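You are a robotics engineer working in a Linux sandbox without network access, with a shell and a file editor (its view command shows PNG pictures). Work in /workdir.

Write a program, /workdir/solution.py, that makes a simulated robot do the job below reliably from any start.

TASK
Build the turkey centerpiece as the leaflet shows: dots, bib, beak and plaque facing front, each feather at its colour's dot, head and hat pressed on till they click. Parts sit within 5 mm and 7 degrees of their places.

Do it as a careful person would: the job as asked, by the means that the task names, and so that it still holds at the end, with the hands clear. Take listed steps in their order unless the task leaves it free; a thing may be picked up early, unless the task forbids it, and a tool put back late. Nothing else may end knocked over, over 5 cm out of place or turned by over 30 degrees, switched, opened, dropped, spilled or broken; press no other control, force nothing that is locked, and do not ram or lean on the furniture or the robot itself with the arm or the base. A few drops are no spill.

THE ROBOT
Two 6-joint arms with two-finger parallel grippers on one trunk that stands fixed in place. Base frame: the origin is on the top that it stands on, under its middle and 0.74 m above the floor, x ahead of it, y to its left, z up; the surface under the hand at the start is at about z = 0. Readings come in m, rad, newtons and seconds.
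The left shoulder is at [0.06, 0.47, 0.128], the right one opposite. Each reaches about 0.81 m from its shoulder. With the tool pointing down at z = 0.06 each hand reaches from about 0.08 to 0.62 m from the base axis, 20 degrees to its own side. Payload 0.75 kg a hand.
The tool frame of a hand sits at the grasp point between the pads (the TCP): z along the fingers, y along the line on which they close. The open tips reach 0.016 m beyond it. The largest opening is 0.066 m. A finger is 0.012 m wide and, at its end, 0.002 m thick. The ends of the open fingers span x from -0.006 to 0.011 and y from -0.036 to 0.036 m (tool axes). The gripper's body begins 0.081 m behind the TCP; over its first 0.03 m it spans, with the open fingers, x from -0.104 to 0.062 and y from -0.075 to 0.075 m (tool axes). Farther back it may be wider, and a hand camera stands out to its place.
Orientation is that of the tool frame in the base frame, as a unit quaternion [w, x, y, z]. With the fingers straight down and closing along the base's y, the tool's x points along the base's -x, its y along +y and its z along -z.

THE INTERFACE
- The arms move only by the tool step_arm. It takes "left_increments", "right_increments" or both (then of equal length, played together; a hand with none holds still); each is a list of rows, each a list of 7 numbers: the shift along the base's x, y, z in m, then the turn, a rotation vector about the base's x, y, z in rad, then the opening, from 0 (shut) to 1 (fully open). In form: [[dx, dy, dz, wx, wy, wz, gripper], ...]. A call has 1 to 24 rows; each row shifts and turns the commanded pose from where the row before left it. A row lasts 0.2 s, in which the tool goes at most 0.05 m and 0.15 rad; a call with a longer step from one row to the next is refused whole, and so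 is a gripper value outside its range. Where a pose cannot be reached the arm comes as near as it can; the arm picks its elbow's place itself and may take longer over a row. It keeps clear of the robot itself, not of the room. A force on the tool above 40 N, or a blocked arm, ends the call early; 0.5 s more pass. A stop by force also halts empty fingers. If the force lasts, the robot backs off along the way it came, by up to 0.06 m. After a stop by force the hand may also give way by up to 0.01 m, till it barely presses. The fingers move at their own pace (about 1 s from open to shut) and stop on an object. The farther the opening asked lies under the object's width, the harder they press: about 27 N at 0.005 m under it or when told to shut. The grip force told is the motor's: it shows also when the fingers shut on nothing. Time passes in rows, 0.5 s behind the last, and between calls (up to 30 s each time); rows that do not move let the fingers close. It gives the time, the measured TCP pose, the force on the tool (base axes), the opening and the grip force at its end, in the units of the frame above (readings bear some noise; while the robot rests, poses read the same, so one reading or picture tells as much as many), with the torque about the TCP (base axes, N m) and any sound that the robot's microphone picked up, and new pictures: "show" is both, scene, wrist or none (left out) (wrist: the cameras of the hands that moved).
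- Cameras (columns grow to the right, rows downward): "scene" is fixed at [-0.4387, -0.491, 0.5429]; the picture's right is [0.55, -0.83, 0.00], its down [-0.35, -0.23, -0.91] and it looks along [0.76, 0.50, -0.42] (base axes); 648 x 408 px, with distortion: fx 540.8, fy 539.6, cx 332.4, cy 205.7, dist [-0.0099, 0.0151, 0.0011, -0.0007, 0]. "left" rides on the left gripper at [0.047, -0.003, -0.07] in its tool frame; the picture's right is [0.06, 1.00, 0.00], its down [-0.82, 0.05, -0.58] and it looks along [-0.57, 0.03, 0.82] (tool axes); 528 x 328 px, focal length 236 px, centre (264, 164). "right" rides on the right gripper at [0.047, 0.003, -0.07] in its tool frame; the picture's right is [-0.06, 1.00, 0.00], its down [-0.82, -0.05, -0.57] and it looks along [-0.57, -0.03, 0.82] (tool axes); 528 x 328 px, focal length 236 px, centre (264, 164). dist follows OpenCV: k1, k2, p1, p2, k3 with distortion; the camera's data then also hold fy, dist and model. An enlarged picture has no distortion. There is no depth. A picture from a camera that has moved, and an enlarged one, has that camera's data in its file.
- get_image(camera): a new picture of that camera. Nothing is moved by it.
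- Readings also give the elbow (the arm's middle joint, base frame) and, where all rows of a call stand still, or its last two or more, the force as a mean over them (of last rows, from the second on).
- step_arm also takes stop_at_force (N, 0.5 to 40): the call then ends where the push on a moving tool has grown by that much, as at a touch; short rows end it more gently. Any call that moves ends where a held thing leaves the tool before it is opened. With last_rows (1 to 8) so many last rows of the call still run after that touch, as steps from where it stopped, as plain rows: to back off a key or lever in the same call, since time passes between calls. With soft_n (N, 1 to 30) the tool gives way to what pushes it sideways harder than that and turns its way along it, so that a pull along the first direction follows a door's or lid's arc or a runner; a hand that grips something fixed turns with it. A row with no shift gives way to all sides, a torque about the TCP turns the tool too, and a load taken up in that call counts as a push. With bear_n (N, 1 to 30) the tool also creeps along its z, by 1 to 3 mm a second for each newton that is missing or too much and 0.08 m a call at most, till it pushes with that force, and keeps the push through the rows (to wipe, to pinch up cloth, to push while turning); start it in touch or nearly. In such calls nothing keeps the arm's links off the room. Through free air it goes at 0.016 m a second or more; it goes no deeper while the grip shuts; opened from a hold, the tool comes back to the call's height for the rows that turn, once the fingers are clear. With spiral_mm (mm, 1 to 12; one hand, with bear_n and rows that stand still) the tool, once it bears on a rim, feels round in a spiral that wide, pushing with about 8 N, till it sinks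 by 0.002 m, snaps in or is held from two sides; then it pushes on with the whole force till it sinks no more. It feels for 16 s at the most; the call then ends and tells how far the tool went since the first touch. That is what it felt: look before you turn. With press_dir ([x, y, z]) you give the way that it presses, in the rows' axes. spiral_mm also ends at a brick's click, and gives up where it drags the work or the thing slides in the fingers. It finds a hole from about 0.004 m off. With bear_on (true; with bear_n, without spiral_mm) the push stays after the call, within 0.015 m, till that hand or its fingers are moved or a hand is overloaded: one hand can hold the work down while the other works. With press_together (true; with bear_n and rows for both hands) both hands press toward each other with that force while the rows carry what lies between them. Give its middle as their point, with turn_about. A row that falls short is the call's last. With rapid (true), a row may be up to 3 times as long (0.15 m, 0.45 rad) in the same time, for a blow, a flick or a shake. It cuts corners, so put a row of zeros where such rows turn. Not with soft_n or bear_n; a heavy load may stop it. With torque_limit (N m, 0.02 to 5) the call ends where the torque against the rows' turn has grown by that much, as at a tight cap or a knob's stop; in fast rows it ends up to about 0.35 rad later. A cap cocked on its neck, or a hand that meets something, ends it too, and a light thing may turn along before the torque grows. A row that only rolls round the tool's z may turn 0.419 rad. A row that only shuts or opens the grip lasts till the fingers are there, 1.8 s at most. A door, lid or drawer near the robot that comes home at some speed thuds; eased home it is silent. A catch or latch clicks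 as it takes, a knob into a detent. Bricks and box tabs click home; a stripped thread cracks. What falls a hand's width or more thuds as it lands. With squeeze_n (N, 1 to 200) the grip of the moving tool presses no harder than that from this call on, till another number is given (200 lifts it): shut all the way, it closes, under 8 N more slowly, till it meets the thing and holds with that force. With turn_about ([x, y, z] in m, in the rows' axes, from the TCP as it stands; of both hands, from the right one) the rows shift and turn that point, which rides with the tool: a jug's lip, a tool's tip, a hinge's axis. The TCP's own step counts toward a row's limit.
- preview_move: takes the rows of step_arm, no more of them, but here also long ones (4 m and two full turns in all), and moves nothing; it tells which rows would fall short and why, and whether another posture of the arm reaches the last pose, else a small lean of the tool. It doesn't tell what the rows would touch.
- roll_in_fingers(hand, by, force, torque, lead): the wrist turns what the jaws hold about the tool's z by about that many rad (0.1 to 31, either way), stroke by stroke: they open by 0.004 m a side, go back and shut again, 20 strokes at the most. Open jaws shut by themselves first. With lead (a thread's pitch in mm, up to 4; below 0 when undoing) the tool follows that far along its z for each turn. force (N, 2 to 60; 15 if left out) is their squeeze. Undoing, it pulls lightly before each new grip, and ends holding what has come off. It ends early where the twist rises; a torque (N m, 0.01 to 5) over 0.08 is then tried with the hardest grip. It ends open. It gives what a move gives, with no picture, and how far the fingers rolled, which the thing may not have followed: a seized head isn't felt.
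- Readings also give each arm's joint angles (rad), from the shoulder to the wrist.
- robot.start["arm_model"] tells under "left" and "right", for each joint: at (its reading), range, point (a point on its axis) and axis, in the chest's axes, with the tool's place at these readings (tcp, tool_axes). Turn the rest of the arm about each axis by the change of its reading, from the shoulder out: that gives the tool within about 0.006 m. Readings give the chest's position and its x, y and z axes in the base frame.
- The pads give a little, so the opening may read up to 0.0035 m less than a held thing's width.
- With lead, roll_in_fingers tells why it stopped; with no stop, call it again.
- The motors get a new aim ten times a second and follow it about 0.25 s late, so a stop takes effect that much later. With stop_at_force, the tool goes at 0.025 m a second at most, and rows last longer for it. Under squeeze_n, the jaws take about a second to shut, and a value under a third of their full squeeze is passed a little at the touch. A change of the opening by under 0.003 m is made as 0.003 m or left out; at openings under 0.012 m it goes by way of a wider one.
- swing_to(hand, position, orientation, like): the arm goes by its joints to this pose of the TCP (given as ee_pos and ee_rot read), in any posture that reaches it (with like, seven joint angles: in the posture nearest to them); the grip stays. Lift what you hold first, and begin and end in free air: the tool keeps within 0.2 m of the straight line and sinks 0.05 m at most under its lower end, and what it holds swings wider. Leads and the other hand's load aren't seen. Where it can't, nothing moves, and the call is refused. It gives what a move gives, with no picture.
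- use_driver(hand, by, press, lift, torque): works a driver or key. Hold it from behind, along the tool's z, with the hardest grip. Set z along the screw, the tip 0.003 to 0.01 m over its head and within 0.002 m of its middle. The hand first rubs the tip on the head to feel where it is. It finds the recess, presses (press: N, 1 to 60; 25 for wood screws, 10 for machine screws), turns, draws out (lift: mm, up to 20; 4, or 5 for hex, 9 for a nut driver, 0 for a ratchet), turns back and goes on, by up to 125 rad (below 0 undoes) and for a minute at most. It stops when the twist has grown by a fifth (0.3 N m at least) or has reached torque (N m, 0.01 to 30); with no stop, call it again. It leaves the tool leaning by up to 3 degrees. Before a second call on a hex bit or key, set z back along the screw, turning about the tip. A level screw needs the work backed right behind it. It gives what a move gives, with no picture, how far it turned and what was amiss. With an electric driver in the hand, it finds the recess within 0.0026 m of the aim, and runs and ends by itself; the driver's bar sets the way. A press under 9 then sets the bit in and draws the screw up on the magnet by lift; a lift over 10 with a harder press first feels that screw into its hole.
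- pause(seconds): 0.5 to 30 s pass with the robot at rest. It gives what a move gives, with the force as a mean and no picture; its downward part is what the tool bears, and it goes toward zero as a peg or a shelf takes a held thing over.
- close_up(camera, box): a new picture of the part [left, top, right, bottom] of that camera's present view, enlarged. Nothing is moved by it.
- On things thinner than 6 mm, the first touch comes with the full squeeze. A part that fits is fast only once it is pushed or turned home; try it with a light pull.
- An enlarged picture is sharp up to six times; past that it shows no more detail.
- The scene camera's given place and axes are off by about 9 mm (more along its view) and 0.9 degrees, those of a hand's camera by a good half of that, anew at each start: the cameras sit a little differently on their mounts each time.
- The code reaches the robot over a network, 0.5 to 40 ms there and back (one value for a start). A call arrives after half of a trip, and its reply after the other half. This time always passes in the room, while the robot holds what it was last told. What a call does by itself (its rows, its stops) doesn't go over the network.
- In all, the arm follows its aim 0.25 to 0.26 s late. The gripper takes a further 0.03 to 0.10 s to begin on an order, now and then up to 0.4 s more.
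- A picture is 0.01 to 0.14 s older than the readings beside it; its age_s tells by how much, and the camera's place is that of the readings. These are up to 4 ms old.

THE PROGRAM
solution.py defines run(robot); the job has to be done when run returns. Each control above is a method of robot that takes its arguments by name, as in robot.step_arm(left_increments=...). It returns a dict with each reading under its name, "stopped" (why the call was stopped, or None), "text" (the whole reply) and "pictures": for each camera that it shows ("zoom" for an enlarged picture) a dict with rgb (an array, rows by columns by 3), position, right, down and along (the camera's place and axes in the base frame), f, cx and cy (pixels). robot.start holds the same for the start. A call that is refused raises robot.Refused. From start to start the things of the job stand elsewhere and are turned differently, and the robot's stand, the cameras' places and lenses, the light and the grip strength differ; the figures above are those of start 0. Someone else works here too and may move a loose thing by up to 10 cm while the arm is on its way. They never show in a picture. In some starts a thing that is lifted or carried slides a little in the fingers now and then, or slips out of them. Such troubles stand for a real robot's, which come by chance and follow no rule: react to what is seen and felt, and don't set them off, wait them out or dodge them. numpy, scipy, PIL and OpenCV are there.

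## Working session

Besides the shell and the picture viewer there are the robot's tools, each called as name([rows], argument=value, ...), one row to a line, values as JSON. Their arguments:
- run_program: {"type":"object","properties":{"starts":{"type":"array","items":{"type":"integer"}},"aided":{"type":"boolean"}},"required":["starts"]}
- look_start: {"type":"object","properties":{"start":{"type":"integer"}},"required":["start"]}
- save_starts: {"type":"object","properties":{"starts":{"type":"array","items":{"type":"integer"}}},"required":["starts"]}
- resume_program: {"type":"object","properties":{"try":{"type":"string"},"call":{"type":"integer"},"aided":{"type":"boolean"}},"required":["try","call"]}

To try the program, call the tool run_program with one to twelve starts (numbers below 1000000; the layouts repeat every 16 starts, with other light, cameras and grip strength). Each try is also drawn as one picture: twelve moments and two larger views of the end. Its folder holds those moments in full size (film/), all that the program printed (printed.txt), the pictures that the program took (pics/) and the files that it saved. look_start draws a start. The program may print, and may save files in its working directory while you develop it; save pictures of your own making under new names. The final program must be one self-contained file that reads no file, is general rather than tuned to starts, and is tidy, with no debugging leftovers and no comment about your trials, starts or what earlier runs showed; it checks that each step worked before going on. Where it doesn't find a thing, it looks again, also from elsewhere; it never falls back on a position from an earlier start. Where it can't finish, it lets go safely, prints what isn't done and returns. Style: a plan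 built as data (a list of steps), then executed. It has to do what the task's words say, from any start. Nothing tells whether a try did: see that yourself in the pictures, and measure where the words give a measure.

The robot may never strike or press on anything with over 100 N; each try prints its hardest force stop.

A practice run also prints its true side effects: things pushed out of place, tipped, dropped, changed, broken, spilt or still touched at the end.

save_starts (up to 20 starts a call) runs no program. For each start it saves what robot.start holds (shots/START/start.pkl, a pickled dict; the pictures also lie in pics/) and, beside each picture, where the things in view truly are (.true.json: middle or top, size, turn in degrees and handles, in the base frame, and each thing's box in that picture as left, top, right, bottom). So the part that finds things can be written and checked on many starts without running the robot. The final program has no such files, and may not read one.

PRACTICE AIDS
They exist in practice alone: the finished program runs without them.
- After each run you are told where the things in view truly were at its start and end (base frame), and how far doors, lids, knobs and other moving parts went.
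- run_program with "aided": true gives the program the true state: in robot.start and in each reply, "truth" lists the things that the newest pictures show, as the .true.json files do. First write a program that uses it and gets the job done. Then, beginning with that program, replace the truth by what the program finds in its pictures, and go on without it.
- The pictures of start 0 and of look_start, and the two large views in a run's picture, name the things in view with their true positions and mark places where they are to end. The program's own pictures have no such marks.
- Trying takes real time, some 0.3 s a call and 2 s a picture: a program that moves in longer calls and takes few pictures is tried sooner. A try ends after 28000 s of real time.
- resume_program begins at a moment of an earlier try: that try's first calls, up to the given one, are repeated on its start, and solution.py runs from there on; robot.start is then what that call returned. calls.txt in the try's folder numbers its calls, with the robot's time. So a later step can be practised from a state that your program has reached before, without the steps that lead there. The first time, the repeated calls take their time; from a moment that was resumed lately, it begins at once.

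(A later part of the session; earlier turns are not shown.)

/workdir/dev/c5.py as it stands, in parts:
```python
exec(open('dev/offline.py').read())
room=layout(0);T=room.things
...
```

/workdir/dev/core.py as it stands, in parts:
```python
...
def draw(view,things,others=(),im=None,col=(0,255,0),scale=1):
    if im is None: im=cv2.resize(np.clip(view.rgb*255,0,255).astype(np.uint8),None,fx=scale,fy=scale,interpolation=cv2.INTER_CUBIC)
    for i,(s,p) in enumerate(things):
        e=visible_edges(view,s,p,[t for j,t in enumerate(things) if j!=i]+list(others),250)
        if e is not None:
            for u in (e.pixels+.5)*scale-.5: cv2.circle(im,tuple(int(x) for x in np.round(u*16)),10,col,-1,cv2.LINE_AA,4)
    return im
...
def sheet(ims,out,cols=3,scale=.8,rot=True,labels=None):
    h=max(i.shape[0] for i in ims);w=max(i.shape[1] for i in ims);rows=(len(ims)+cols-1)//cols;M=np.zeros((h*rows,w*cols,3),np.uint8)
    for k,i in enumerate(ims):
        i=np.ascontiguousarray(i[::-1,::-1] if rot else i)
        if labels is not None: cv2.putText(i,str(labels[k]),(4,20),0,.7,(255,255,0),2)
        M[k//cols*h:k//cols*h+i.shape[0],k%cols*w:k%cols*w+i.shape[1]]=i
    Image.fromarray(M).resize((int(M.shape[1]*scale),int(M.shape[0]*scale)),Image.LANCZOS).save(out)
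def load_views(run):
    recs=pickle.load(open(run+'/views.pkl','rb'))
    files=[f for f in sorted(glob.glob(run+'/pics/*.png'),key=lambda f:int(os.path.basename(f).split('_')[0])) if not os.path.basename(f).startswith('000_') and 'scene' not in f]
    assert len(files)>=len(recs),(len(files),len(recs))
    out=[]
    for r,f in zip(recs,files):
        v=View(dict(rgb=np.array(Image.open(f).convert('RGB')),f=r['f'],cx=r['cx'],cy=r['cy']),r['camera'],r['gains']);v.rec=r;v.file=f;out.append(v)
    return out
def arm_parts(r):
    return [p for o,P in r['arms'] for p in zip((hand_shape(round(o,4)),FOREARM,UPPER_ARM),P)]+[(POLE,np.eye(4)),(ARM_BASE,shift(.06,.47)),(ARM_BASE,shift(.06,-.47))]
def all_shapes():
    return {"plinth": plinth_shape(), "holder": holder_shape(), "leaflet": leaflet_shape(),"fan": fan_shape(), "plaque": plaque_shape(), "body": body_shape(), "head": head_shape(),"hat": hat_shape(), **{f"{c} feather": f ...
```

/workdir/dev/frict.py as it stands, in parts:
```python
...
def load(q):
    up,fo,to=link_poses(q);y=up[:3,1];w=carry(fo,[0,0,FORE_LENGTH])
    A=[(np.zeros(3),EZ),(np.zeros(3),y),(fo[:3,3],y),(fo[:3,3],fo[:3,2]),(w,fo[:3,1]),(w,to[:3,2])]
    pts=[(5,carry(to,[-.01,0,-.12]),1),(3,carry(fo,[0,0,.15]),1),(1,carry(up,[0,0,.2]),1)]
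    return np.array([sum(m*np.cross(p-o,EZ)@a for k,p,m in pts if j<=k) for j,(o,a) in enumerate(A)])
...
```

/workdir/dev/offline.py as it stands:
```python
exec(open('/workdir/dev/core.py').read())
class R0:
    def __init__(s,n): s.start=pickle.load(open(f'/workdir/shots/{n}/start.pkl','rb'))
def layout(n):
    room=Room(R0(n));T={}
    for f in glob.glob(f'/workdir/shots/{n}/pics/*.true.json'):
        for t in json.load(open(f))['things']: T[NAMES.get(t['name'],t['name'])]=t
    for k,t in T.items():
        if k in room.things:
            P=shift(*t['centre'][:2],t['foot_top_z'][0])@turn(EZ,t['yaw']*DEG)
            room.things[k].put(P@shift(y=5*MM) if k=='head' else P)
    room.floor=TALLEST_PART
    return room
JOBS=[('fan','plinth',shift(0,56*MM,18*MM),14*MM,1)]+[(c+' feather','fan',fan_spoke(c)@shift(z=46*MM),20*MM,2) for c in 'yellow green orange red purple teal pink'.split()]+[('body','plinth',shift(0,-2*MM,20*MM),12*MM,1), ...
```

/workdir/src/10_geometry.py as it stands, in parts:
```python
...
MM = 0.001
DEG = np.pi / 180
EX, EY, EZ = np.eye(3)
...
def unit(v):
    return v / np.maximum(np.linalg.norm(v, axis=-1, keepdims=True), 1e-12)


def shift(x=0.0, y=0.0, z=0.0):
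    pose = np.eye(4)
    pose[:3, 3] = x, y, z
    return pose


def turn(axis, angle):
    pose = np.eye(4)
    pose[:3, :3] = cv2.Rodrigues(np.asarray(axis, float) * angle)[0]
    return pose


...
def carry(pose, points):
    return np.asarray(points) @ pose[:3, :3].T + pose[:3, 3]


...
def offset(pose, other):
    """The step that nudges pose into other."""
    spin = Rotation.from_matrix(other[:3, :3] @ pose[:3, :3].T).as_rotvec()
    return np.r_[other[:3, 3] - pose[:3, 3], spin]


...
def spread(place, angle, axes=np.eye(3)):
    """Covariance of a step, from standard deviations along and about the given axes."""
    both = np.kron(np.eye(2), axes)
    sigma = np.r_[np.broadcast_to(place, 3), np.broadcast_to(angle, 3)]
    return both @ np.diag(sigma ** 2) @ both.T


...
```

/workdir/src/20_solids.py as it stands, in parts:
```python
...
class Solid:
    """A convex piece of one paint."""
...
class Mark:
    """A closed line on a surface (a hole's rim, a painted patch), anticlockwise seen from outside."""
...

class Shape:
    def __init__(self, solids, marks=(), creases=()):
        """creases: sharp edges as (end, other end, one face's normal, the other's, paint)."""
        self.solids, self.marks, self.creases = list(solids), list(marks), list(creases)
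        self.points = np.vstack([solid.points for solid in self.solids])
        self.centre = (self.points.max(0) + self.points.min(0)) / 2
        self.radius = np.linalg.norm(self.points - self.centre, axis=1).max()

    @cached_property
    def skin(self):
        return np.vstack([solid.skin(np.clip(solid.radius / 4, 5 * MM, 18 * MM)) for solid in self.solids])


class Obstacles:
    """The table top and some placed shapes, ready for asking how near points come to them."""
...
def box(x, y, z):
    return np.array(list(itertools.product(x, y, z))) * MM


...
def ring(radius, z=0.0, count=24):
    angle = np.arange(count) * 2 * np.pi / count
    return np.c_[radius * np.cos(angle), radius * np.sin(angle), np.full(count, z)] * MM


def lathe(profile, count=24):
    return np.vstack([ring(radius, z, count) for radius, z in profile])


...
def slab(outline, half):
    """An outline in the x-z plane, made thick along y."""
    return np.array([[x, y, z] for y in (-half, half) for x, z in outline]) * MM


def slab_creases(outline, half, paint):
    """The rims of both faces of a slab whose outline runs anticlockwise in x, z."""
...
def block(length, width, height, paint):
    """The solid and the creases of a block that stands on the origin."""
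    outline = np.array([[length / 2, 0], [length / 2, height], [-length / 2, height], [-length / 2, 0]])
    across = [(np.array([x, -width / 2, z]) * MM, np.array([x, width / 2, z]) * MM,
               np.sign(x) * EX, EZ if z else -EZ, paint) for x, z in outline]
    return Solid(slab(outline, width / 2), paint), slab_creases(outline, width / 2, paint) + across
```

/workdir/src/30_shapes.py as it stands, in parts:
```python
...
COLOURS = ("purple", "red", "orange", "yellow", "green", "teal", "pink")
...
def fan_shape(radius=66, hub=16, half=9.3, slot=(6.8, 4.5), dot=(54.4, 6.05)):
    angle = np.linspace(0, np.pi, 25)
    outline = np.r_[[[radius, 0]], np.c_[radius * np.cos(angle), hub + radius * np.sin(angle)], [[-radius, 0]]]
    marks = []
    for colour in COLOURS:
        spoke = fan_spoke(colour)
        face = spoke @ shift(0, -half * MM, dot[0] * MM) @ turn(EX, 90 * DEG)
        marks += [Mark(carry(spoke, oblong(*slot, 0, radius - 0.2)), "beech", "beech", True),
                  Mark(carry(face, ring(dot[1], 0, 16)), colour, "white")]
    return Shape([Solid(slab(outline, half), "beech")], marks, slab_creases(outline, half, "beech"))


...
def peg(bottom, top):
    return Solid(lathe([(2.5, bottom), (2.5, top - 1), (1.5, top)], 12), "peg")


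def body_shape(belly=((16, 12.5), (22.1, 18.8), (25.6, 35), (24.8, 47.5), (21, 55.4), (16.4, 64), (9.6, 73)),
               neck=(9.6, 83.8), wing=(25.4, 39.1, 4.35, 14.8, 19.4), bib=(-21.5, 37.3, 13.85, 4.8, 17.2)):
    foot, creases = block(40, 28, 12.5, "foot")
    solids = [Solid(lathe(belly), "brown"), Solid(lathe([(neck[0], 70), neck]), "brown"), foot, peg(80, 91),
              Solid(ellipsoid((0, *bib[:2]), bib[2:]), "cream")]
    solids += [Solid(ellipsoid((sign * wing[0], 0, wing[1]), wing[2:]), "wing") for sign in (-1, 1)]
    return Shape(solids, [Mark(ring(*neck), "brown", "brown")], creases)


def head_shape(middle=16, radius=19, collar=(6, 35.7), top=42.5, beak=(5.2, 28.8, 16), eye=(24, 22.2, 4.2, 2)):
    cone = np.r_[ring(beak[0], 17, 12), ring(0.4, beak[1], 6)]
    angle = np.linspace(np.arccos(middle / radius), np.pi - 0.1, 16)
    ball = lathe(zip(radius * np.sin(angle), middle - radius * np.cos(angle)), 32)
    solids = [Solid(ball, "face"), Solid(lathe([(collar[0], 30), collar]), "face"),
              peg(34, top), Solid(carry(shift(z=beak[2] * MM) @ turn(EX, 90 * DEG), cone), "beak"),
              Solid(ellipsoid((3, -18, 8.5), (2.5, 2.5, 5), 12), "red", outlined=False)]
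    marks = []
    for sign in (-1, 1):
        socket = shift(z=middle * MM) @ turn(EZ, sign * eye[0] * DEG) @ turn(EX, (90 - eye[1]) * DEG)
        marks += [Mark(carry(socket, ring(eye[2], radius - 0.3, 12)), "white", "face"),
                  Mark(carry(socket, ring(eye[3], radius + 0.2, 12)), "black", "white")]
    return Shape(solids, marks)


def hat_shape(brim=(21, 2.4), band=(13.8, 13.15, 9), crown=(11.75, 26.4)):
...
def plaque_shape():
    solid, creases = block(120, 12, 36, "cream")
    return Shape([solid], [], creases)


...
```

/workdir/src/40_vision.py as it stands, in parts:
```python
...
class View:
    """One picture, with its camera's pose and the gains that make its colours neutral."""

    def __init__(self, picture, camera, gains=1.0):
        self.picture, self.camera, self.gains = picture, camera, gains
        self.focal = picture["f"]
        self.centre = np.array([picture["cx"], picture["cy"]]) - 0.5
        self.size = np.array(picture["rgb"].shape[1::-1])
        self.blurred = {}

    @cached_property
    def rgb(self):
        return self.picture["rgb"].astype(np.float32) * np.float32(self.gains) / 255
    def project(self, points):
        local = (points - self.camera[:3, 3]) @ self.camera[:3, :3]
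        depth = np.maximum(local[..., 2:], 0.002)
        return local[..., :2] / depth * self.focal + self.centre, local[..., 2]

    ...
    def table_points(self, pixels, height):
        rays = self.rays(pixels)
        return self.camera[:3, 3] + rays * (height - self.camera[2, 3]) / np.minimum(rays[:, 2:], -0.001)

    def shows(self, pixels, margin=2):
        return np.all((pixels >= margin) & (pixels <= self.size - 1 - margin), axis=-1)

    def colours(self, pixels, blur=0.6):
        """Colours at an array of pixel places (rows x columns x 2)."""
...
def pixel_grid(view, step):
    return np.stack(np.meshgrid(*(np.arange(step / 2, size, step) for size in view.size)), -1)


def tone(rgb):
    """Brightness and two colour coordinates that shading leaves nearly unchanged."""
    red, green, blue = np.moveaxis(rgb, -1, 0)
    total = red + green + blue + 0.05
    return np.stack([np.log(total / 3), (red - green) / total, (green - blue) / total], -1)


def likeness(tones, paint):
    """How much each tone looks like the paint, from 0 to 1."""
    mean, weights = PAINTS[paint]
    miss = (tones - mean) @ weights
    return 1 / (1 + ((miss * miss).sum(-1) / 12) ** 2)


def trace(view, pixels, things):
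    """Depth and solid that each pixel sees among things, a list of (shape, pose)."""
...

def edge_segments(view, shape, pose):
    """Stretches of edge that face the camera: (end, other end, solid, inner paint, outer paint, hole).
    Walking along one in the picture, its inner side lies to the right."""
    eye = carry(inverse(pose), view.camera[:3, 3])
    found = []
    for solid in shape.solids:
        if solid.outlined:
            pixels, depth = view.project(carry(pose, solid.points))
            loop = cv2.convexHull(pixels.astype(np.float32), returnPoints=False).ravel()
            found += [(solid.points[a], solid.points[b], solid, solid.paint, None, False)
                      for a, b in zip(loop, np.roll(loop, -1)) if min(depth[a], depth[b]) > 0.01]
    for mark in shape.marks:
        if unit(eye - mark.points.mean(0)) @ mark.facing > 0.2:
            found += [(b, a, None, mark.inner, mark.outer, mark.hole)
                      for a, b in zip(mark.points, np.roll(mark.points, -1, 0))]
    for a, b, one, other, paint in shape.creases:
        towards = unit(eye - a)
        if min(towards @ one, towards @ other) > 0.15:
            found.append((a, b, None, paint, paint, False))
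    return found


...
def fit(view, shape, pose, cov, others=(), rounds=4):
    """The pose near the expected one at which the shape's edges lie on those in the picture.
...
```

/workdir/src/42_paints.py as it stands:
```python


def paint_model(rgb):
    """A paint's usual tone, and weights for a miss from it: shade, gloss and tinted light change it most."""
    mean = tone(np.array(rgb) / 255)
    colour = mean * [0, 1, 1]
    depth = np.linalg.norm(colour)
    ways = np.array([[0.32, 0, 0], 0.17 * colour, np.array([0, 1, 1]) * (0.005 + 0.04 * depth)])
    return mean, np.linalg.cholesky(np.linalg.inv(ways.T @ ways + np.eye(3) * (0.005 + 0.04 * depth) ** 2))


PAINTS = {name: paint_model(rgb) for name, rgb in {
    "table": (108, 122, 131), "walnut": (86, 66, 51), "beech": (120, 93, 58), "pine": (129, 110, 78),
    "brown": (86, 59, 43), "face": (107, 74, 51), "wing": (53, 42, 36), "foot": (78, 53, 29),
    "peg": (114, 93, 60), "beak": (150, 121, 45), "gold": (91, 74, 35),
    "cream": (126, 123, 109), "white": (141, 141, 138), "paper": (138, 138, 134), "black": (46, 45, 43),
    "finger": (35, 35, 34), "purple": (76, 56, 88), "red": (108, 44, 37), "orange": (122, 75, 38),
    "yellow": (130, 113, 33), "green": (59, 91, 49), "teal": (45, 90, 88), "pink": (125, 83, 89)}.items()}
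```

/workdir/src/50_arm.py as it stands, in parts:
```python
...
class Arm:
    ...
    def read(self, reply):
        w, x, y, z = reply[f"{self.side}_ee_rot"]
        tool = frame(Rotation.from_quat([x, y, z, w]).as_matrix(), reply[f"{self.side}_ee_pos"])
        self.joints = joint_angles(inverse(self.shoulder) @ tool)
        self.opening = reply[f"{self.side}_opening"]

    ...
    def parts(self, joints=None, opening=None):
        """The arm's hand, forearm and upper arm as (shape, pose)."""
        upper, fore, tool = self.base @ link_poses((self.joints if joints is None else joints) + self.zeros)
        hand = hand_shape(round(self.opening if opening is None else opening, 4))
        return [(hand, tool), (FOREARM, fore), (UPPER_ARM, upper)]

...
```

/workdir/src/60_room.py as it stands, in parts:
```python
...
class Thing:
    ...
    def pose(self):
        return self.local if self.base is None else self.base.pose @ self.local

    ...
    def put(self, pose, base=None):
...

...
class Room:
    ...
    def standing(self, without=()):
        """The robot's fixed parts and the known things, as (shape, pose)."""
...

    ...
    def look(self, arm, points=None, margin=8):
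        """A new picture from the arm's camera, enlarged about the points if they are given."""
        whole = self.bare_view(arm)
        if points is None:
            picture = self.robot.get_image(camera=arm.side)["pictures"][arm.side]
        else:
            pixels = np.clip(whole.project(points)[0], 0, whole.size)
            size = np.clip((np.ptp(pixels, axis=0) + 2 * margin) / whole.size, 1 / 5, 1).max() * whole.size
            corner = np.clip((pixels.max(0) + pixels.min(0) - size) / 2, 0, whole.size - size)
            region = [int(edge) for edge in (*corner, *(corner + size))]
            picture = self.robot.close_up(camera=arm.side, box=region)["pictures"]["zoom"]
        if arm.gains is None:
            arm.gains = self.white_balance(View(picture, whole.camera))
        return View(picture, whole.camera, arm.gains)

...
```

View /workdir/pics/a.png

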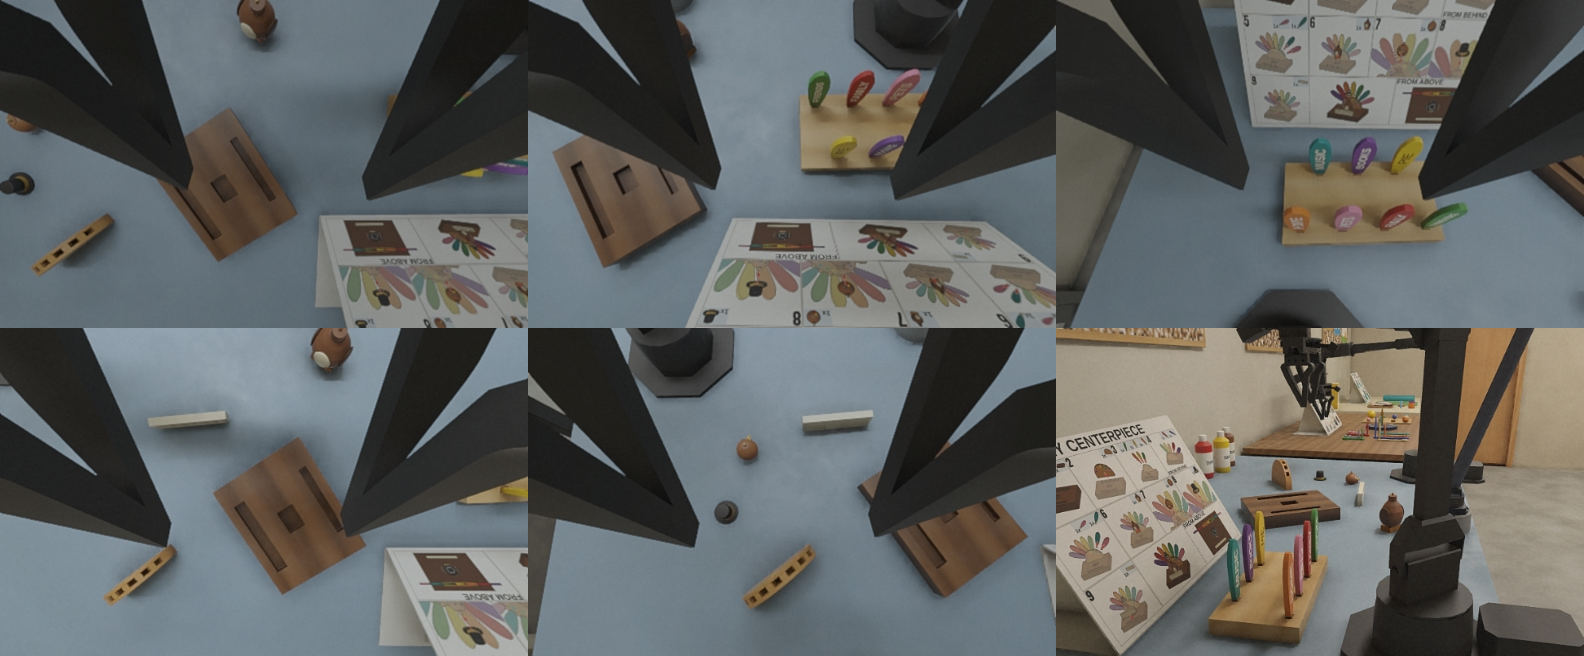

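```bash
cd /workdir; cat > dev/f2.py <<'E'
exec(open('dev/core.py').read())
L=pickle.load(open('dev/labels.pkl','rb'));ims=[];lab=[];best={}
for f,(P,res) in L.items():
    for n in ('plaque','fan','body'):
        if n in res and res[n][2]>250: best.setdefault(n,[]).append((f,res[n][0]))
for n,fs in best.items():
    R=[]
    for f,p in fs:
        j=json.load(open(f[:-4]+'.json'))
        if 'zoom' in f: R.append((-(unit(np.array(j['position'])-p[:3,3])@-p[:3,1]),f))
    for s,f in sorted(R)[:2]: ims.append(np.array(Image.open(f).convert('RGB')));lab.append('%s %.2f'%(f[9:16],-s))
sheet(ims,'pics/a.png',cols=3,scale=.8,labels=lab)
E
python3 dev/f2.py; cat dev/paints.py | head -40
```

```text
exec(open('dev/core.py').read())
S=all_shapes();L=pickle.load(open('dev/labels.pkl','rb'));D={}
rng=np.random.default_rng(0)
for run in sorted(glob.glob('runs/010_start*')):
    for v in load_views(run):
        if v.file not in L: continue
        P,res=L[v.file];poses={n:(res[n][0] if n in res and res[n][1]>.55 else P[n]) for n in P}
        things=arm_parts(v.rec)+[(S[n],poses[n]) for n in poses]
        g=pixel_grid(v,2);px=g.reshape(-1,2);d,seen=trace(v,px,things)
        lab=np.array([s.paint if s is not None else 'table' for s in seen],object)
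        lab[(lab=='table')&~on_table(v.table_points(px,0))]='any'
        lab=lab.reshape(g.shape[:2])
        for n in poses:
            for m in S[n].marks:
                if m.inner!=m.outer and unit(v.camera[:3,3]-carry(poses[n],m.points.mean(0)))@(poses[n][:3,:3]@m.facing)>.1:
                    M=np.zeros(lab.shape,np.uint8);cv2.fillPoly(M,[np.rint((v.project(carry(poses[n],m.points))[0]-1)/2).astype(np.int32)],1)
                    lab[(M>0)&np.isin(lab,['beech','face','white'])]=m.inner if m.inner in('white','black') else 'dot '+m.inner
        col=v.colours(g,.8)
        for p in set(lab.ravel()):
            M=cv2.erode((lab==p).astype(np.uint8),np.ones((3,3),np.uint8))>0
            if M.sum()>3:
                c=col[M];D.setdefault(p,[]).append(c[rng.permutation(len(c))[:150]])
D={k:np.vstack(v) for k,v in D.items()};pickle.dump(D,open('dev/paintdata.pkl','wb'))
for k,c in sorted(D.items()):
    t=tone(c);print('%-11s n%5d'%(k,len(c)),np.rint(np.median(c,0)*255),'L',np.percentile(t[:,0],[5,50,95]),'rg',np.percentile(t[:,1],[10,50,90])*100,'gb',np.percentile(t[:,2],[10,50,90])*100)
W=1500;im=np.full((750,W,3),255,np.uint8)
for k,c in D.items():
    if k in('any',): continue
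    t=tone(c)[:1500]
    for tt,cc in zip(t,c):
        cv2.circle(im,(int(450+tt[1]*1500),int(600-tt[2]*1400)),1,tuple(int(x) for x in np.clip(cc*255*1.2,0,255)),-1)
for k,c in D.items():
    m=np.median(tone(c),0);cv2.putText(im,k,(int(450+m[1]*1500),int(600-m[2]*1400)),0,.5,(0,0,0),1)
Image.fromarray(im).save('pics/a.png')
```

View /workdir/pics/a.png

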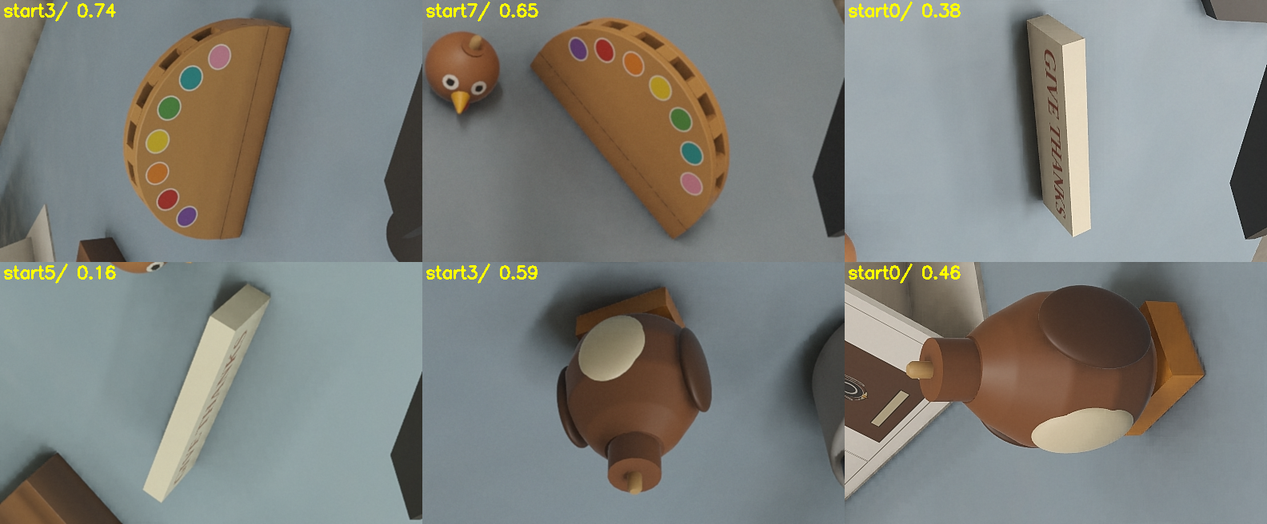

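```bash
cd /workdir; cat > dev/jumps.py <<'E'
import sys,pickle,glob,numpy as np
for f in sorted(glob.glob('runs/%s*/log.pkl'%(sys.argv[1] if sys.argv[1:] else ''))):
    try: L,_=pickle.load(open(f,'rb'))
    except Exception: continue
    last={};touched=set()
    for i,(n,a,r) in enumerate(L):
        for t in r.get('truth') or []:
            k=t['name'];c=np.array(t['centre'])
            if k in last and k not in touched:
                j,p=last[k];d=np.linalg.norm(c-p)
                near=min([np.linalg.norm(np.array(x[2][s+'_ee_pos'])-p) for x in L[max(0,j-3):i+1] for s in('left','right') if s+'_ee_pos' in x[2]] or [9])
                if d>.012 and near>.06 and abs(c[2]-p[2])<.004: print(f[5:-8],k,'calls',j+1,i+1,'moved %.0f mm'%(d*1e3),'nearest hand %.2f'%near)
                if d>.004 and near<.06: touched.add(k)
            last[k]=(i,c)
E
python3 dev/jumps.py
```

```text
010_start1 turkey body calls 93 94 moved 85 mm nearest hand 0.14
```

```bash
cd /workdir; python3 - <<'E'
import pickle,numpy as np,glob
L,_=pickle.load(open('runs/010_start1/log.pkl','rb'))
for i in range(86,97):
    n,a,r=L[i];b=[t['centre'] for t in r.get('truth') or [] if 'body' in t['name']]
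    print(i+1,n,r.get('t'),r.get('left_ee_pos'),r.get('right_ee_pos'),b)
print(sorted({int(d.split('start')[1]) for d in glob.glob('runs/01[1-9]_start*')}),[d[5:] for d in sorted(glob.glob('runs/0*_start1'))])
E
cat dev/shapefit.py | head -40
```

```text
87 step_arm 229.1 [0.3375, 0.5022, 0.4517] [0.3804, -0.4306, 0.1695] [[0.468, -0.095, 0.045]]
88 close_up None None None [[0.468, -0.095, 0.045]]
89 step_arm 234.6 [0.3373, 0.502, 0.4513] [0.1795, -0.2105, 0.2206] [[0.468, -0.095, 0.045]]
90 step_arm 235.5 [0.3373, 0.5021, 0.4513] [0.18, -0.2099, 0.2211] [[0.468, -0.095, 0.045]]
91 close_up None None None [[0.468, -0.095, 0.045]]
92 step_arm 240.4 [0.3372, 0.5021, 0.4512] [0.3972, -0.228, 0.2031] [[0.468, -0.095, 0.045]]
93 close_up None None None [[0.468, -0.095, 0.045]]
94 step_arm 244.9 [0.3371, 0.5022, 0.4511] [0.4552, -0.1613, 0.1655] [[0.506, -0.171, 0.046]]
95 close_up None None None [[0.506, -0.171, 0.046]]
96 step_arm 250.4 [0.337, 0.5022, 0.451] [0.3719, -0.2671, 0.1667] [[0.506, -0.171, 0.045]]
97 step_arm 254.5 [0.3369, 0.5023, 0.451] [0.3224, -0.3469, 0.1787] [[0.506, -0.171, 0.045]]
[0, 3, 5, 7, 8, 14, 16, 17, 18] ['007_start1', '010_start1']
# fits the keyword dimensions of a shape builder to pictures
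exec(open('/workdir/dev/core.py').read())
import inspect
from scipy.spatial import cKDTree
def allv(S): return np.vstack([S.points]+[m.points for m in S.marks]+[np.array(c[:2]) for c in S.creases])
def params(build):
    return {k:np.array(p.default,float) for k,p in inspect.signature(build).parameters.items() if p.default is not p.empty}
def tup(a): return a.item() if a.ndim==0 else tuple(tup(x) for x in a)
def make(build,P,*a): return build(*a,**{k:tup(v) for k,v in P.items()})
def shapefit(build,obs,fixed=(),reach=(1.5,1,1,.7,.5,.5,.4),prior=2,minsup=.4):
    """obs: dict(view,pose,cov,others,arg); fixed: names or (name,flat index)"""
    P=params(build);P0={k:v.copy() for k,v in P.items()}
    keys=[(k,i) for k,v in P.items() for i in range(v.size) if k not in fixed and (k,i) not in fixed]
    for R in reach:
        H=np.eye(len(keys))/prior**2;g=np.array([P0[k].flat[i]-P[k].flat[i] for k,i in keys])/prior**2;sup=[];rms=[];cache={}
        for o in obs:
            a=o.get('arg',())
            if a not in cache:
                S=make(build,P,*a);V=allv(S);dV=[]
                for k,i in keys:
                    Q={kk:vv.copy() for kk,vv in P.items()};Q[k].flat[i]+=.05;dV.append((allv(make(build,Q,*a))-V)/.05)
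                cache[a]=S,cKDTree(V),np.array(dV)
            S,tree,dV=cache[a];v=o['view'];r=fit(v,S,o['pose'],o['cov'],o['others'],5);o['fit']=r;o['shape']=S;sup.append(r.support)
            if r.support<minsup: continue
            e=visible_edges(v,S,r.pose,o['others'],900);J=edge_motion(v,e,r.pose)
            scale=v.focal/np.linalg.norm(e.points-v.camera[:3,3],axis=1).mean();RR=max(3,R*MM*scale*1.5)
            ac=np.linspace(-RR,RR,61);ev=edge_evidence(v,e,ac)*np.exp(-.5*(ac/(RR/2))**2);w=ev.max(1);t=(ev**4*ac).sum(1)/((ev**4).sum(1)+1e-12)
            seg=edge_segments(v,S,r.pose);A=np.array([s[0] for s in seg]);B=np.array([s[1] for s in seg]);X=carry(inverse(r.pose),e.points)
            u=np.clip(((X[:,None]-A)*(B-A)).sum(2)/((B-A)**2).sum(1).clip(1e-14),0,1);d=np.linalg.norm(A+u[...,None]*(B-A)-X[:,None],axis=2);j=d.argmin(1);u=u[np.arange(len(j)),j]
            ia,ib=tree.query(A[j])[1],tree.query(B[j])[1]
            dX=(dV[:,ia]*(1-u)[:,None]+dV[:,ib]*u[:,None])@r.pose[:3,:3].T;K=(dX*J[:,:3]).sum(2).T
            rms.append(np.sqrt((w*t*t).sum()/w.sum()));w=w*min(1,200/len(w))/np.hypot(.6,.1*MM*scale)**2;pri=np.linalg.inv(o['cov'])
            Hp=(J.T*w)@J+pri;Hk=(K.T*w)@J;gp=(J.T*w)@t-pri@offset(o['pose'],r.pose)
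            H+=(K.T*w)@K-Hk@np.linalg.solve(Hp,Hk.T);g+=(K.T*w)@t-Hk@np.linalg.solve(Hp,gp)
        for (k,i),x in zip(keys,np.linalg.solve(H,g)): P[k].flat[i]+=x
    print(build.__name__,'support',np.array(sup)[:16],'rms %.2f'%np.mean(rms));sd={k:np.zeros(v.shape) for k,v in P.items()}
    for (k,i),s in zip(keys,np.sqrt(np.diag(np.linalg.inv(H)))): sd[k].flat[i]=s
    for k in P: print('  ',k,tup(P[k].round(2)),'sd',sd[k].ravel())
    return P
```

```bash
cd /workdir; cat > dev/f3.py <<'E'
exec(open('dev/core.py').read())
S=all_shapes();L=pickle.load(open('dev/labels.pkl','rb'));ims=[];C=[];lims=[]
for run in sorted(glob.glob('runs/010_start*')):
    for v in load_views(run):
        if v.file not in L: continue
        P,res=L[v.file]
        if 'plaque' in res and res['plaque'][1]>.6:
            p=res['plaque'][0];c=unit(v.camera[:3,3]-p[:3,3])@-p[:3,1]
            if c>.25 and (v.rec['why']=='close'):
                X,Z=np.meshgrid(np.arange(-60,60,.25),np.arange(36,0,-.25));col=v.colours(v.project(carry(p,np.stack([X,X*0-6,Z],-1)*MM))[0])
                ims.append(np.clip(col*255*1.4,0,255).astype(np.uint8));k=col[30:110,30:-30].reshape(-1,3);o=np.argsort(k[:,1]);print(v.file[9:15],'%.2f'%c,int(v.focal),(k[o[len(o)//12]]*255).round(),(k[o[len(o)*3//4]]*255).round())
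        if 'leaflet' in P and v.rec['why']=='survey' and v.rec['side']=='left' and run[-1] in '03': lims.append(draw(v,[(S['leaflet'],P['leaflet'])],arm_parts(v.rec)))
sheet([cv2.resize(i,(528,158)) for i in ims[:3]]+lims[:6],'pics/a.png',cols=3,scale=.9,rot=False)
E
python3 dev/f3.py
```

```text
start0 0.37 721 [75. 57. 49.] [102.  99.  86.]
```

View /workdir/pics/a.png

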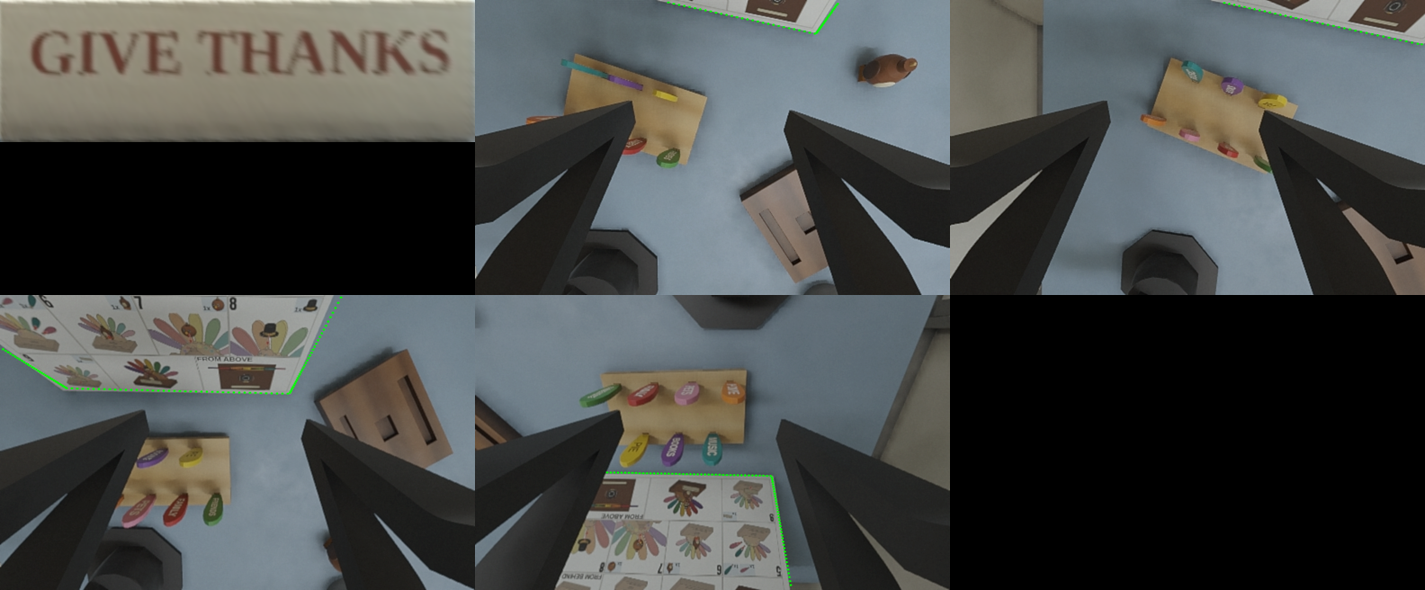

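```bash
cd /workdir; python3 - <<'E'
def sub(p,*pairs):
    s=open(p).read()
    for a,b in zip(pairs[::2],pairs[1::2]):
        assert a in s,(p,a);s=s.replace(a,b,1)
    open(p,'w').write(s)
sub('src/20_solids.py','''class Shape:
    def __init__(self, solids, marks=(), creases=()):
        """creases: sharp edges as (end, other end, one face's normal, the other's, paint)."""
        self.solids, self.marks, self.creases = list(solids), list(marks), list(creases)
''','''class Shape:
    def __init__(self, solids, marks=(), creases=(), tells=()):
        """creases: sharp edges as (end, other end, one face's normal, the other's, paint).
        tells: small patches that only the front bears, as (points, normal, paint)."""
        self.solids, self.marks, self.creases, self.tells = list(solids), list(marks), list(creases), list(tells)
''','''for solid in self.solids])


class Obs''','''for solid in self.solids])

    @cached_property
    def probes(self):
        """About a hundred points spread over the surface that shows."""
        skin = np.vstack([solid.skin(self.radius / 7) for solid in self.solids if solid.outlined])
        return np.random.default_rng(0).permutation(skin)[:100]


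class Obs''')
sub('src/30_shapes.py','''    marks = []
    for colour in COLOURS:''','''    marks, tells = [], []
    for colour in COLOURS:''','''colour, "white")]
    return Shape([Solid(slab(outline, half), "beech")], marks, slab_creases(outline, half, "beech"))''','''colour, "white")]
        tells.append((carry(face, ring(2.5, 0, 4)), -EY, colour))
    return Shape([Solid(slab(outline, half), "beech")], marks, slab_creases(outline, half, "beech"), tells)''',
'''    return Shape(solids, [Mark(ring(*neck), "brown", "brown")], creases)''','''    tells = [(box((x,), (-25,), (bib[1] + z,)), unit(np.array([x, -20, z])), "cream")
             for x, z in ring(10, 0, 10)[:, :2] / MM]
    return Shape(solids, [Mark(ring(*neck), "brown", "brown")], creases, tells)''',
'''    solids = [Solid(ball, "face"), Solid(lathe([(collar[0], 30), collar]), "face"),
              peg(34, top), Solid(carry(shift(z=beak[2] * MM) @ turn(EX, 90 * DEG), cone), "beak"),''','''    forward = shift(z=beak[2] * MM) @ turn(EX, 90 * DEG)
    solids = [Solid(ball, "face"), Solid(lathe([(collar[0], 30), collar]), "face"),
              peg(34, top), Solid(carry(forward, cone), "beak"),''',
'''"black", "white")]
    return Shape(solids, marks)''','''"black", "white")]
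    tells = [(point[None], unit(point - carry(forward, 15 * MM * EZ)), "beak")
             for point in carry(forward, lathe([(3, 20), (1.9, 23), (0.7, 26)], 6))]
    return Shape(solids, marks, [], tells)''',
'''    solid, creases = block(120, 12, 36, "cream")
    return Shape([solid], [], creases)''','''    solid, creases = block(120, 12, 36, "cream")
    letters = [(box(np.arange(x - 7, x + 7, 0.5), (-6,), (23,)), -EY, "ink") for x in range(-45, 46, 15)]
    return Shape([solid], [], creases, letters)''')
sub('src/42_paints.py','"finger": (35, 35, 34),','"finger": (35, 35, 34), "ink": (85, 57, 49),\n   ')
sub('src/40_vision.py','''    """One picture, with its camera's pose and the gains that make its colours neutral."""

    def __init__(self, picture, camera, gains=1.0):
        self.picture, self.camera, self.gains = picture, camera, gains''','''    """One picture, with its camera's pose, the gains that make its colours neutral, and the arms as they stood."""

    def __init__(self, picture, camera, gains=1.0, arms=()):
        self.picture, self.camera, self.gains, self.arms = picture, camera, gains, list(arms)''',
'''def edge_segments(''','''def in_sight(view, points, things):
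    """Which of the points the picture shows, with none of the things in front of them."""
    pixels, depth = view.project(points)
    distance = np.linalg.norm(points - view.camera[:3, 3], axis=1)
    return view.shows(pixels) & (depth > 0.01) & (trace(view, pixels, things)[0] > distance - 3 * MM)


def front_shown(view, shape, pose, others):
    """Above zero where the marks of the shape's front show as they should, below zero where they are missing."""
    patches, normals, paints = map(np.array, zip(*shape.tells))
    patches, middles = carry(pose, patches), carry(pose, patches.mean(1))
    facing = (unit(view.camera[:3, 3] - middles) * (normals @ pose[:3, :3].T)).sum(1) > 0.25
    shown = facing & in_sight(view, middles, [(shape, pose), *others])
    tones = tone(view.colours(view.project(patches)[0]))
    return np.mean(shown * [likeness(patch, paint).max() - 0.4 for patch, paint in zip(tones, paints)])


def edge_segments(''')
open('src/40_vision.py','a').write('''

def face_front(view, shape, pose, others, count):
    """The pose in that of so many turns which the picture bears out best, and whether it leaves no doubt."""
    angles = np.arange(count) * 2 * np.pi / count
    poses = [pose @ turn(EZ, angle) for angle in angles]
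    merits = np.array([front_shown(view, shape, turned, others) if shape.tells
                       else fit(view, shape, turned, spread(1 * MM, 0.5 * DEG), others).support for turned in poses])
    best = merits.argmax()
    rival = merits[np.cos(angles - angles[best]) < 0.5].max(initial=0 if count > 2 else -1)
    return poses[best], merits[best] > rival + 0.08
''')
sub('src/60_room.py','''        return View(picture, whole.camera, arm.gains)''','''        return View(picture, whole.camera, arm.gains, arm.parts() + arm.partner.parts())''')
open('src/64_search.py','w').write('''

# ---------------------------------------------------------------- finding things

TURNS_TO_TRY = {"plinth": 2, "fan": 2, "plaque": 2, "body": 72, "head": 72}


def upright(place, angle):
    """Covariance of the pose of a thing that stands on the table."""
    return spread([place, place, 1 * MM], [0.4 * DEG, 0.4 * DEG, angle])


def paint_map(room, view, thing):
    """For every other pixel: 1 where it looks like the thing, -1 where not, 0 where something known is in the way."""
    tones, coarse = tone(view.colours(pixel_grid(view, 2), 0.8)), pixel_grid(view, 6)
    like = np.max([likeness(tones, solid.paint) for solid in thing.shape.solids if solid.outlined], axis=0)
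    depth = trace(view, coarse.reshape(-1, 2), room.standing([thing]) + view.arms)[0].reshape(coarse.shape[:2])
    hidden = cv2.dilate(cv2.resize(np.isfinite(depth).astype(np.uint8), like.shape[::-1]), np.ones((5, 5), np.uint8))
    return np.where(hidden, 0, 2 * like - 1)


def spot(room, views, thing, allowed):
    """The pose on the table at which the thing covers most of its own colours in the views, or None.
    allowed tells which of an array of places come into question."""
    shape, maps = thing.shape, [paint_map(room, view, thing) for view in views]

    def scores(trials):
        places = (trials[:, :1] + 1j * trials[:, 1:2]) + np.exp(1j * trials[:, 2:]) * (shape.probes[:, :2] @ [1, 1j])
        points = np.stack(np.broadcast_arrays(places.real, places.imag, shape.probes[:, 2]), -1)
        values = np.array([cv2.remap(chart, (view.project(points)[0] / 2 - 0.5).astype(np.float32), None, cv2.INTER_LINEAR)
                           for view, chart in zip(views, maps)]).swapaxes(0, 1).reshape(len(trials), -1)
        return np.where(allowed(trials[:, :2]), values.sum(1) / (abs(values).sum(1) + len(shape.probes) / 2), -1)

    seeds = np.vstack([view.table_points(pixel_grid(view, 2)[chart > 0.2], shape.centre[2])
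                       for view, chart in zip(views, maps)])
    seeds = seeds[allowed(seeds[:, :2])]
    if len(seeds) < 10:
        return None
    for width, count in ((1, 4000), (0.6, 2000), (0.3, 1000), (0.12, 700), (0.05, 500)):
        scatter = np.array([shape.radius / 3, shape.radius / 3, 3 * width]) * width
        trials = seeds[room.random.integers(len(seeds), size=count)] + room.random.normal(size=(count, 3)) * scatter
        merits = scores(trials)
        seeds = trials[np.argsort(-merits)[:count // 40]]
    return shift(*seeds[0, :2]) @ turn(EZ, seeds[0, 2]) if merits.max() > 0.15 else None
''')
E
cat > dev/f4.py <<'E'
exec(open('dev/offline.py').read())
L=pickle.load(open('dev/labels.pkl','rb'))
def tpose(t,n):
    P=shift(*t['centre'][:2],t['foot_top_z'][0])@turn(EZ,t['yaw']*DEG)
    return P@shift(y=5*MM) if n=='head' else P
for n in range(8):
    V=load_views(f'runs/010_start{n}');room=Room(R0(n));out=[];t0=time.time()
    for v in V: v.arms=arm_parts(v.rec)[:6]
    S=[v for v in V if v.rec['why']=='survey'];TP={}
    for v in S: TP.update(L[v.file][0])
    for k in ('plinth','leaflet','holder','fan','body','plaque','head','hat'):
        th=room.things[k];p=spot(room,S,th,lambda xy:(xy[:,0]>0)&(xy[:,0]<.8)&(abs(xy[:,1])<.66))
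        if p is None or k not in TP: out.append(k+' none %s'%(k in TP));continue
        e=offset(TP[k],p);a=e[5]/DEG;a=(a+90)%180-90 if k!='leaflet' else a
        out.append('%s %.0f/%.0f'%(k,np.linalg.norm(e[:2])/MM,a if k not in('head','hat') else 0));th.put(TP[k])
        if k=='holder':
            for m in TP:
                if 'feather' in m: room.things[m].put(TP[m])
    print(n,*out,'%.1fs'%(time.time()-t0))
    out=[]
    for v in V:
        if v.rec['why']!='close': continue
        P,res=L[v.file]
        for k,c in TURNS_TO_TRY.items():
            if k in res and res[k][2]>200:
                oth=v.arms+[(room.things[m].shape,P[m]) for m in P if m!=k]
                p,sure=face_front(v,room.things[k].shape,res[k][0]@turn(EZ,np.pi),oth,c);out.append('%s %.2f %d%s'%(k,res[k][1],abs(offset(p,P[k])[5]/DEG),'!' if sure else '?'))
    print('     ',*out)
E
python3 dev/f4.py
```

```text
0 plinth 7/-0 leaflet 128/131 holder 20/7 fan 4/-0 body 2/7 plaque 3/-0 head 2/0 hat 1/0 1.6s
      body 0.82 10! fan 0.75 0! plaque 0.99 0! body 0.83 5! head 0.93 109?
1 plinth 1/1 leaflet 184/162 holder 5/-0 fan 4/-0 body 2/-1 plaque 594/-54 head 2/0 hat 411/0 1.8s
      plinth 0.76 0? fan 0.73 0! body 0.73 119? plaque 1.00 179? body 0.78 29? head 0.86 104?
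2 plinth 2/0 leaflet 167/142 holder 3/-4 fan 7/-1 body 2/6 plaque 6/-0 head 4/0 hat 1/0 1.5s
      plinth 0.70 0! fan 0.59 0! fan 0.83 179? plaque 0.99 179? body 0.74 29? head 0.85 1!
3 plinth 2/-0 leaflet 28/166 holder 3/1 fan 4/-0 body 3/-53 plaque 1/0 head 2/0 hat 1/0 2.1s
      plinth 0.80 0? fan 0.82 0! plaque 0.98 179? body 0.74 4! head 0.85 5!
4 plinth 5/2 leaflet 169/152 holder 4/-1 fan 6/-1 body 8/-87 plaque 2/3 head 1/0 hat 4/0 1.7s
      plinth 0.69 0! plinth 0.61 0? fan 0.55 0! fan 0.80 0! plaque 0.99 0! body 0.74 4! head 0.88 10?
5 plinth 2/-1 leaflet 141/145 holder 2/1 fan 2/-2 body 4/16 plaque 1/-0 head 3/0 hat 7/0 2.2s
      plinth 0.64 0? plinth 0.70 0! fan 0.84 0? plaque 0.96 179? body 0.76 19! head 0.87 4?
6 plinth 1/0 leaflet 193/-61 holder 6/0 fan 5/1 body 2/-80 plaque 6/1 head 3/0 hat 2/0 1.6s
      plinth 0.76 0! body 0.71 119? plinth 0.50 0? fan 0.90 179? plaque 0.98 0! body 0.76 10! head 0.82 0!
7 plinth 1/-0 leaflet 196/172 holder 19/-1 fan 1/-1 body 1/58 plaque 4/0 head 2/0 hat 4/0 2.0s
      plinth 0.83 0! plinth 0.71 0! fan 0.82 0! head 0.95 0! plaque 0.92 0! body 0.80 124? head 0.90 0!
```

```bash
cd /workdir; cat > dev/sub.py <<'E'
def sub(p,*pairs):
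    s=open(p).read()
    for a,b in zip(pairs[::2],pairs[1::2]):
        assert a in s,(p,a);s=s.replace(a,b,1)
    open(p,'w').write(s)
E
python3 - <<'E'
exec(open('dev/sub.py').read())
sub('src/64_search.py','''    depth = trace(view, coarse''','''    gaps = 2 * int(30 * thing.shape.radius) + 1
    like = cv2.morphologyEx(like, cv2.MORPH_CLOSE, np.ones((gaps, gaps), np.uint8))
    depth = trace(view, coarse''',
'''values.sum(1) / (abs(values).sum(1) + len(shape.probes) / 2), -1)''','''values.sum(1) / np.sqrt(abs(values).sum(1) + 30), -1)''',
'merits.max() > 0.15','merits.max() > 2')
sub('src/40_vision.py','''    merits = np.array([front_shown(view, shape, turned, others) if shape.tells
                       else fit(view, shape, turned, spread(1 * MM, 0.5 * DEG), others).support for turned in poses])
''','''    if shape.tells:
        merits = np.array([front_shown(view, shape, turned, others) for turned in poses])
    else:
        holes = Shape([Solid(solid.points, solid.paint, outlined=False) for solid in shape.solids], shape.marks)
        merits = np.array([fit(view, holes, turned, spread(0.4 * MM, 0.2 * DEG), others).support for turned in poses])
''')
sub('dev/f4.py',"out.append('%s %.2f %d%s'%(k,res[k][1],abs(offset(p,P[k])[5]/DEG),'!' if sure else '?'))","f=fit(v,room.things[k].shape,p,upright(2*MM,(10 if c>2 else 2)*DEG),oth);out.append('%s %.2f %d>%d%s'%(k,f.support,abs(offset(p,P[k])[5]/DEG),abs(offset(f.pose,P[k])[5]/DEG),'!' if sure else '?'))")
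E
python3 dev/f4.py
```

```text
0 plinth 6/0 leaflet 188/179 holder 9/1 fan 3/-1 body 2/9 plaque 4/0 head 2/0 hat 4/0 1.8s
      body 0.83 10>1! fan 0.75 0>0! plaque 0.99 0>0! body 0.90 5>0! head 0.70 109>109?
1 plinth 1/1 leaflet 138/167 holder 4/-1 fan 2/1 body 2/69 plaque 574/-55 head 2/0 hat 411/0 2.3s
      plinth 0.76 0>0! fan 0.73 0>0! body 0.46 119>132? plaque 1.00 179>179? body 0.51 29>24? head 0.65 104>107?
2 plinth 1/-0 leaflet 132/169 holder 4/-3 fan 2/-1 body 2/6 plaque 1/-0 head 5/0 hat 1/0 1.9s
      plinth 0.70 0>0! fan 0.59 0>0! fan 0.83 179>179? plaque 0.99 179>179? body 0.50 29>25? head 0.87 1>1!
3 plinth 3/0 leaflet 83/173 holder 3/0 fan 4/-0 body 3/-53 plaque 3/-0 head 2/0 hat 1/0 1.7s
      plinth 0.80 0>0! fan 0.82 0>0! plaque 0.98 179>179? body 0.77 4>0! head 0.87 5>0!
4 plinth 4/1 leaflet 157/176 holder 5/1 fan 1/-1 body 3/78 plaque 2/2 head 1/0 hat 4/0 1.7s
      plinth 0.69 0>0! plinth 0.61 0>0? fan 0.54 0>0! fan 0.81 0>0! plaque 0.99 0>0! body 0.80 4>0! head 0.89 10>0?
5 plinth 2/-1 leaflet 164/-178 holder 6/-2 fan 3/-2 body 4/11 plaque 1/0 head 7/0 hat 7/0 3.3s
      plinth 0.66 0>0! plinth 0.70 0>0! fan 0.84 0>0? plaque 0.98 179>179? body 0.57 19>25! head 0.89 4>0?
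6 plinth 1/1 leaflet 105/173 holder 7/0 fan 4/0 body 2/-82 plaque 6/2 head 4/0 hat 2/0 1.7s
      plinth 0.76 0>0! body 0.52 119>117? plinth 0.50 0>0! fan 0.89 179>179? plaque 0.98 0>0! body 0.81 10>0! head 0.84 0>0!
7 plinth 2/0 leaflet 130/173 holder 1/1 fan 3/-0 body 1/56 plaque 4/0 head 2/0 hat 4/0 2.7s
      plinth 0.82 0>0! plinth 0.71 0>0! fan 0.82 0>0! head 0.95 0>0! plaque 0.94 0>0! body 0.52 124>122? head 0.91 0>0!
```

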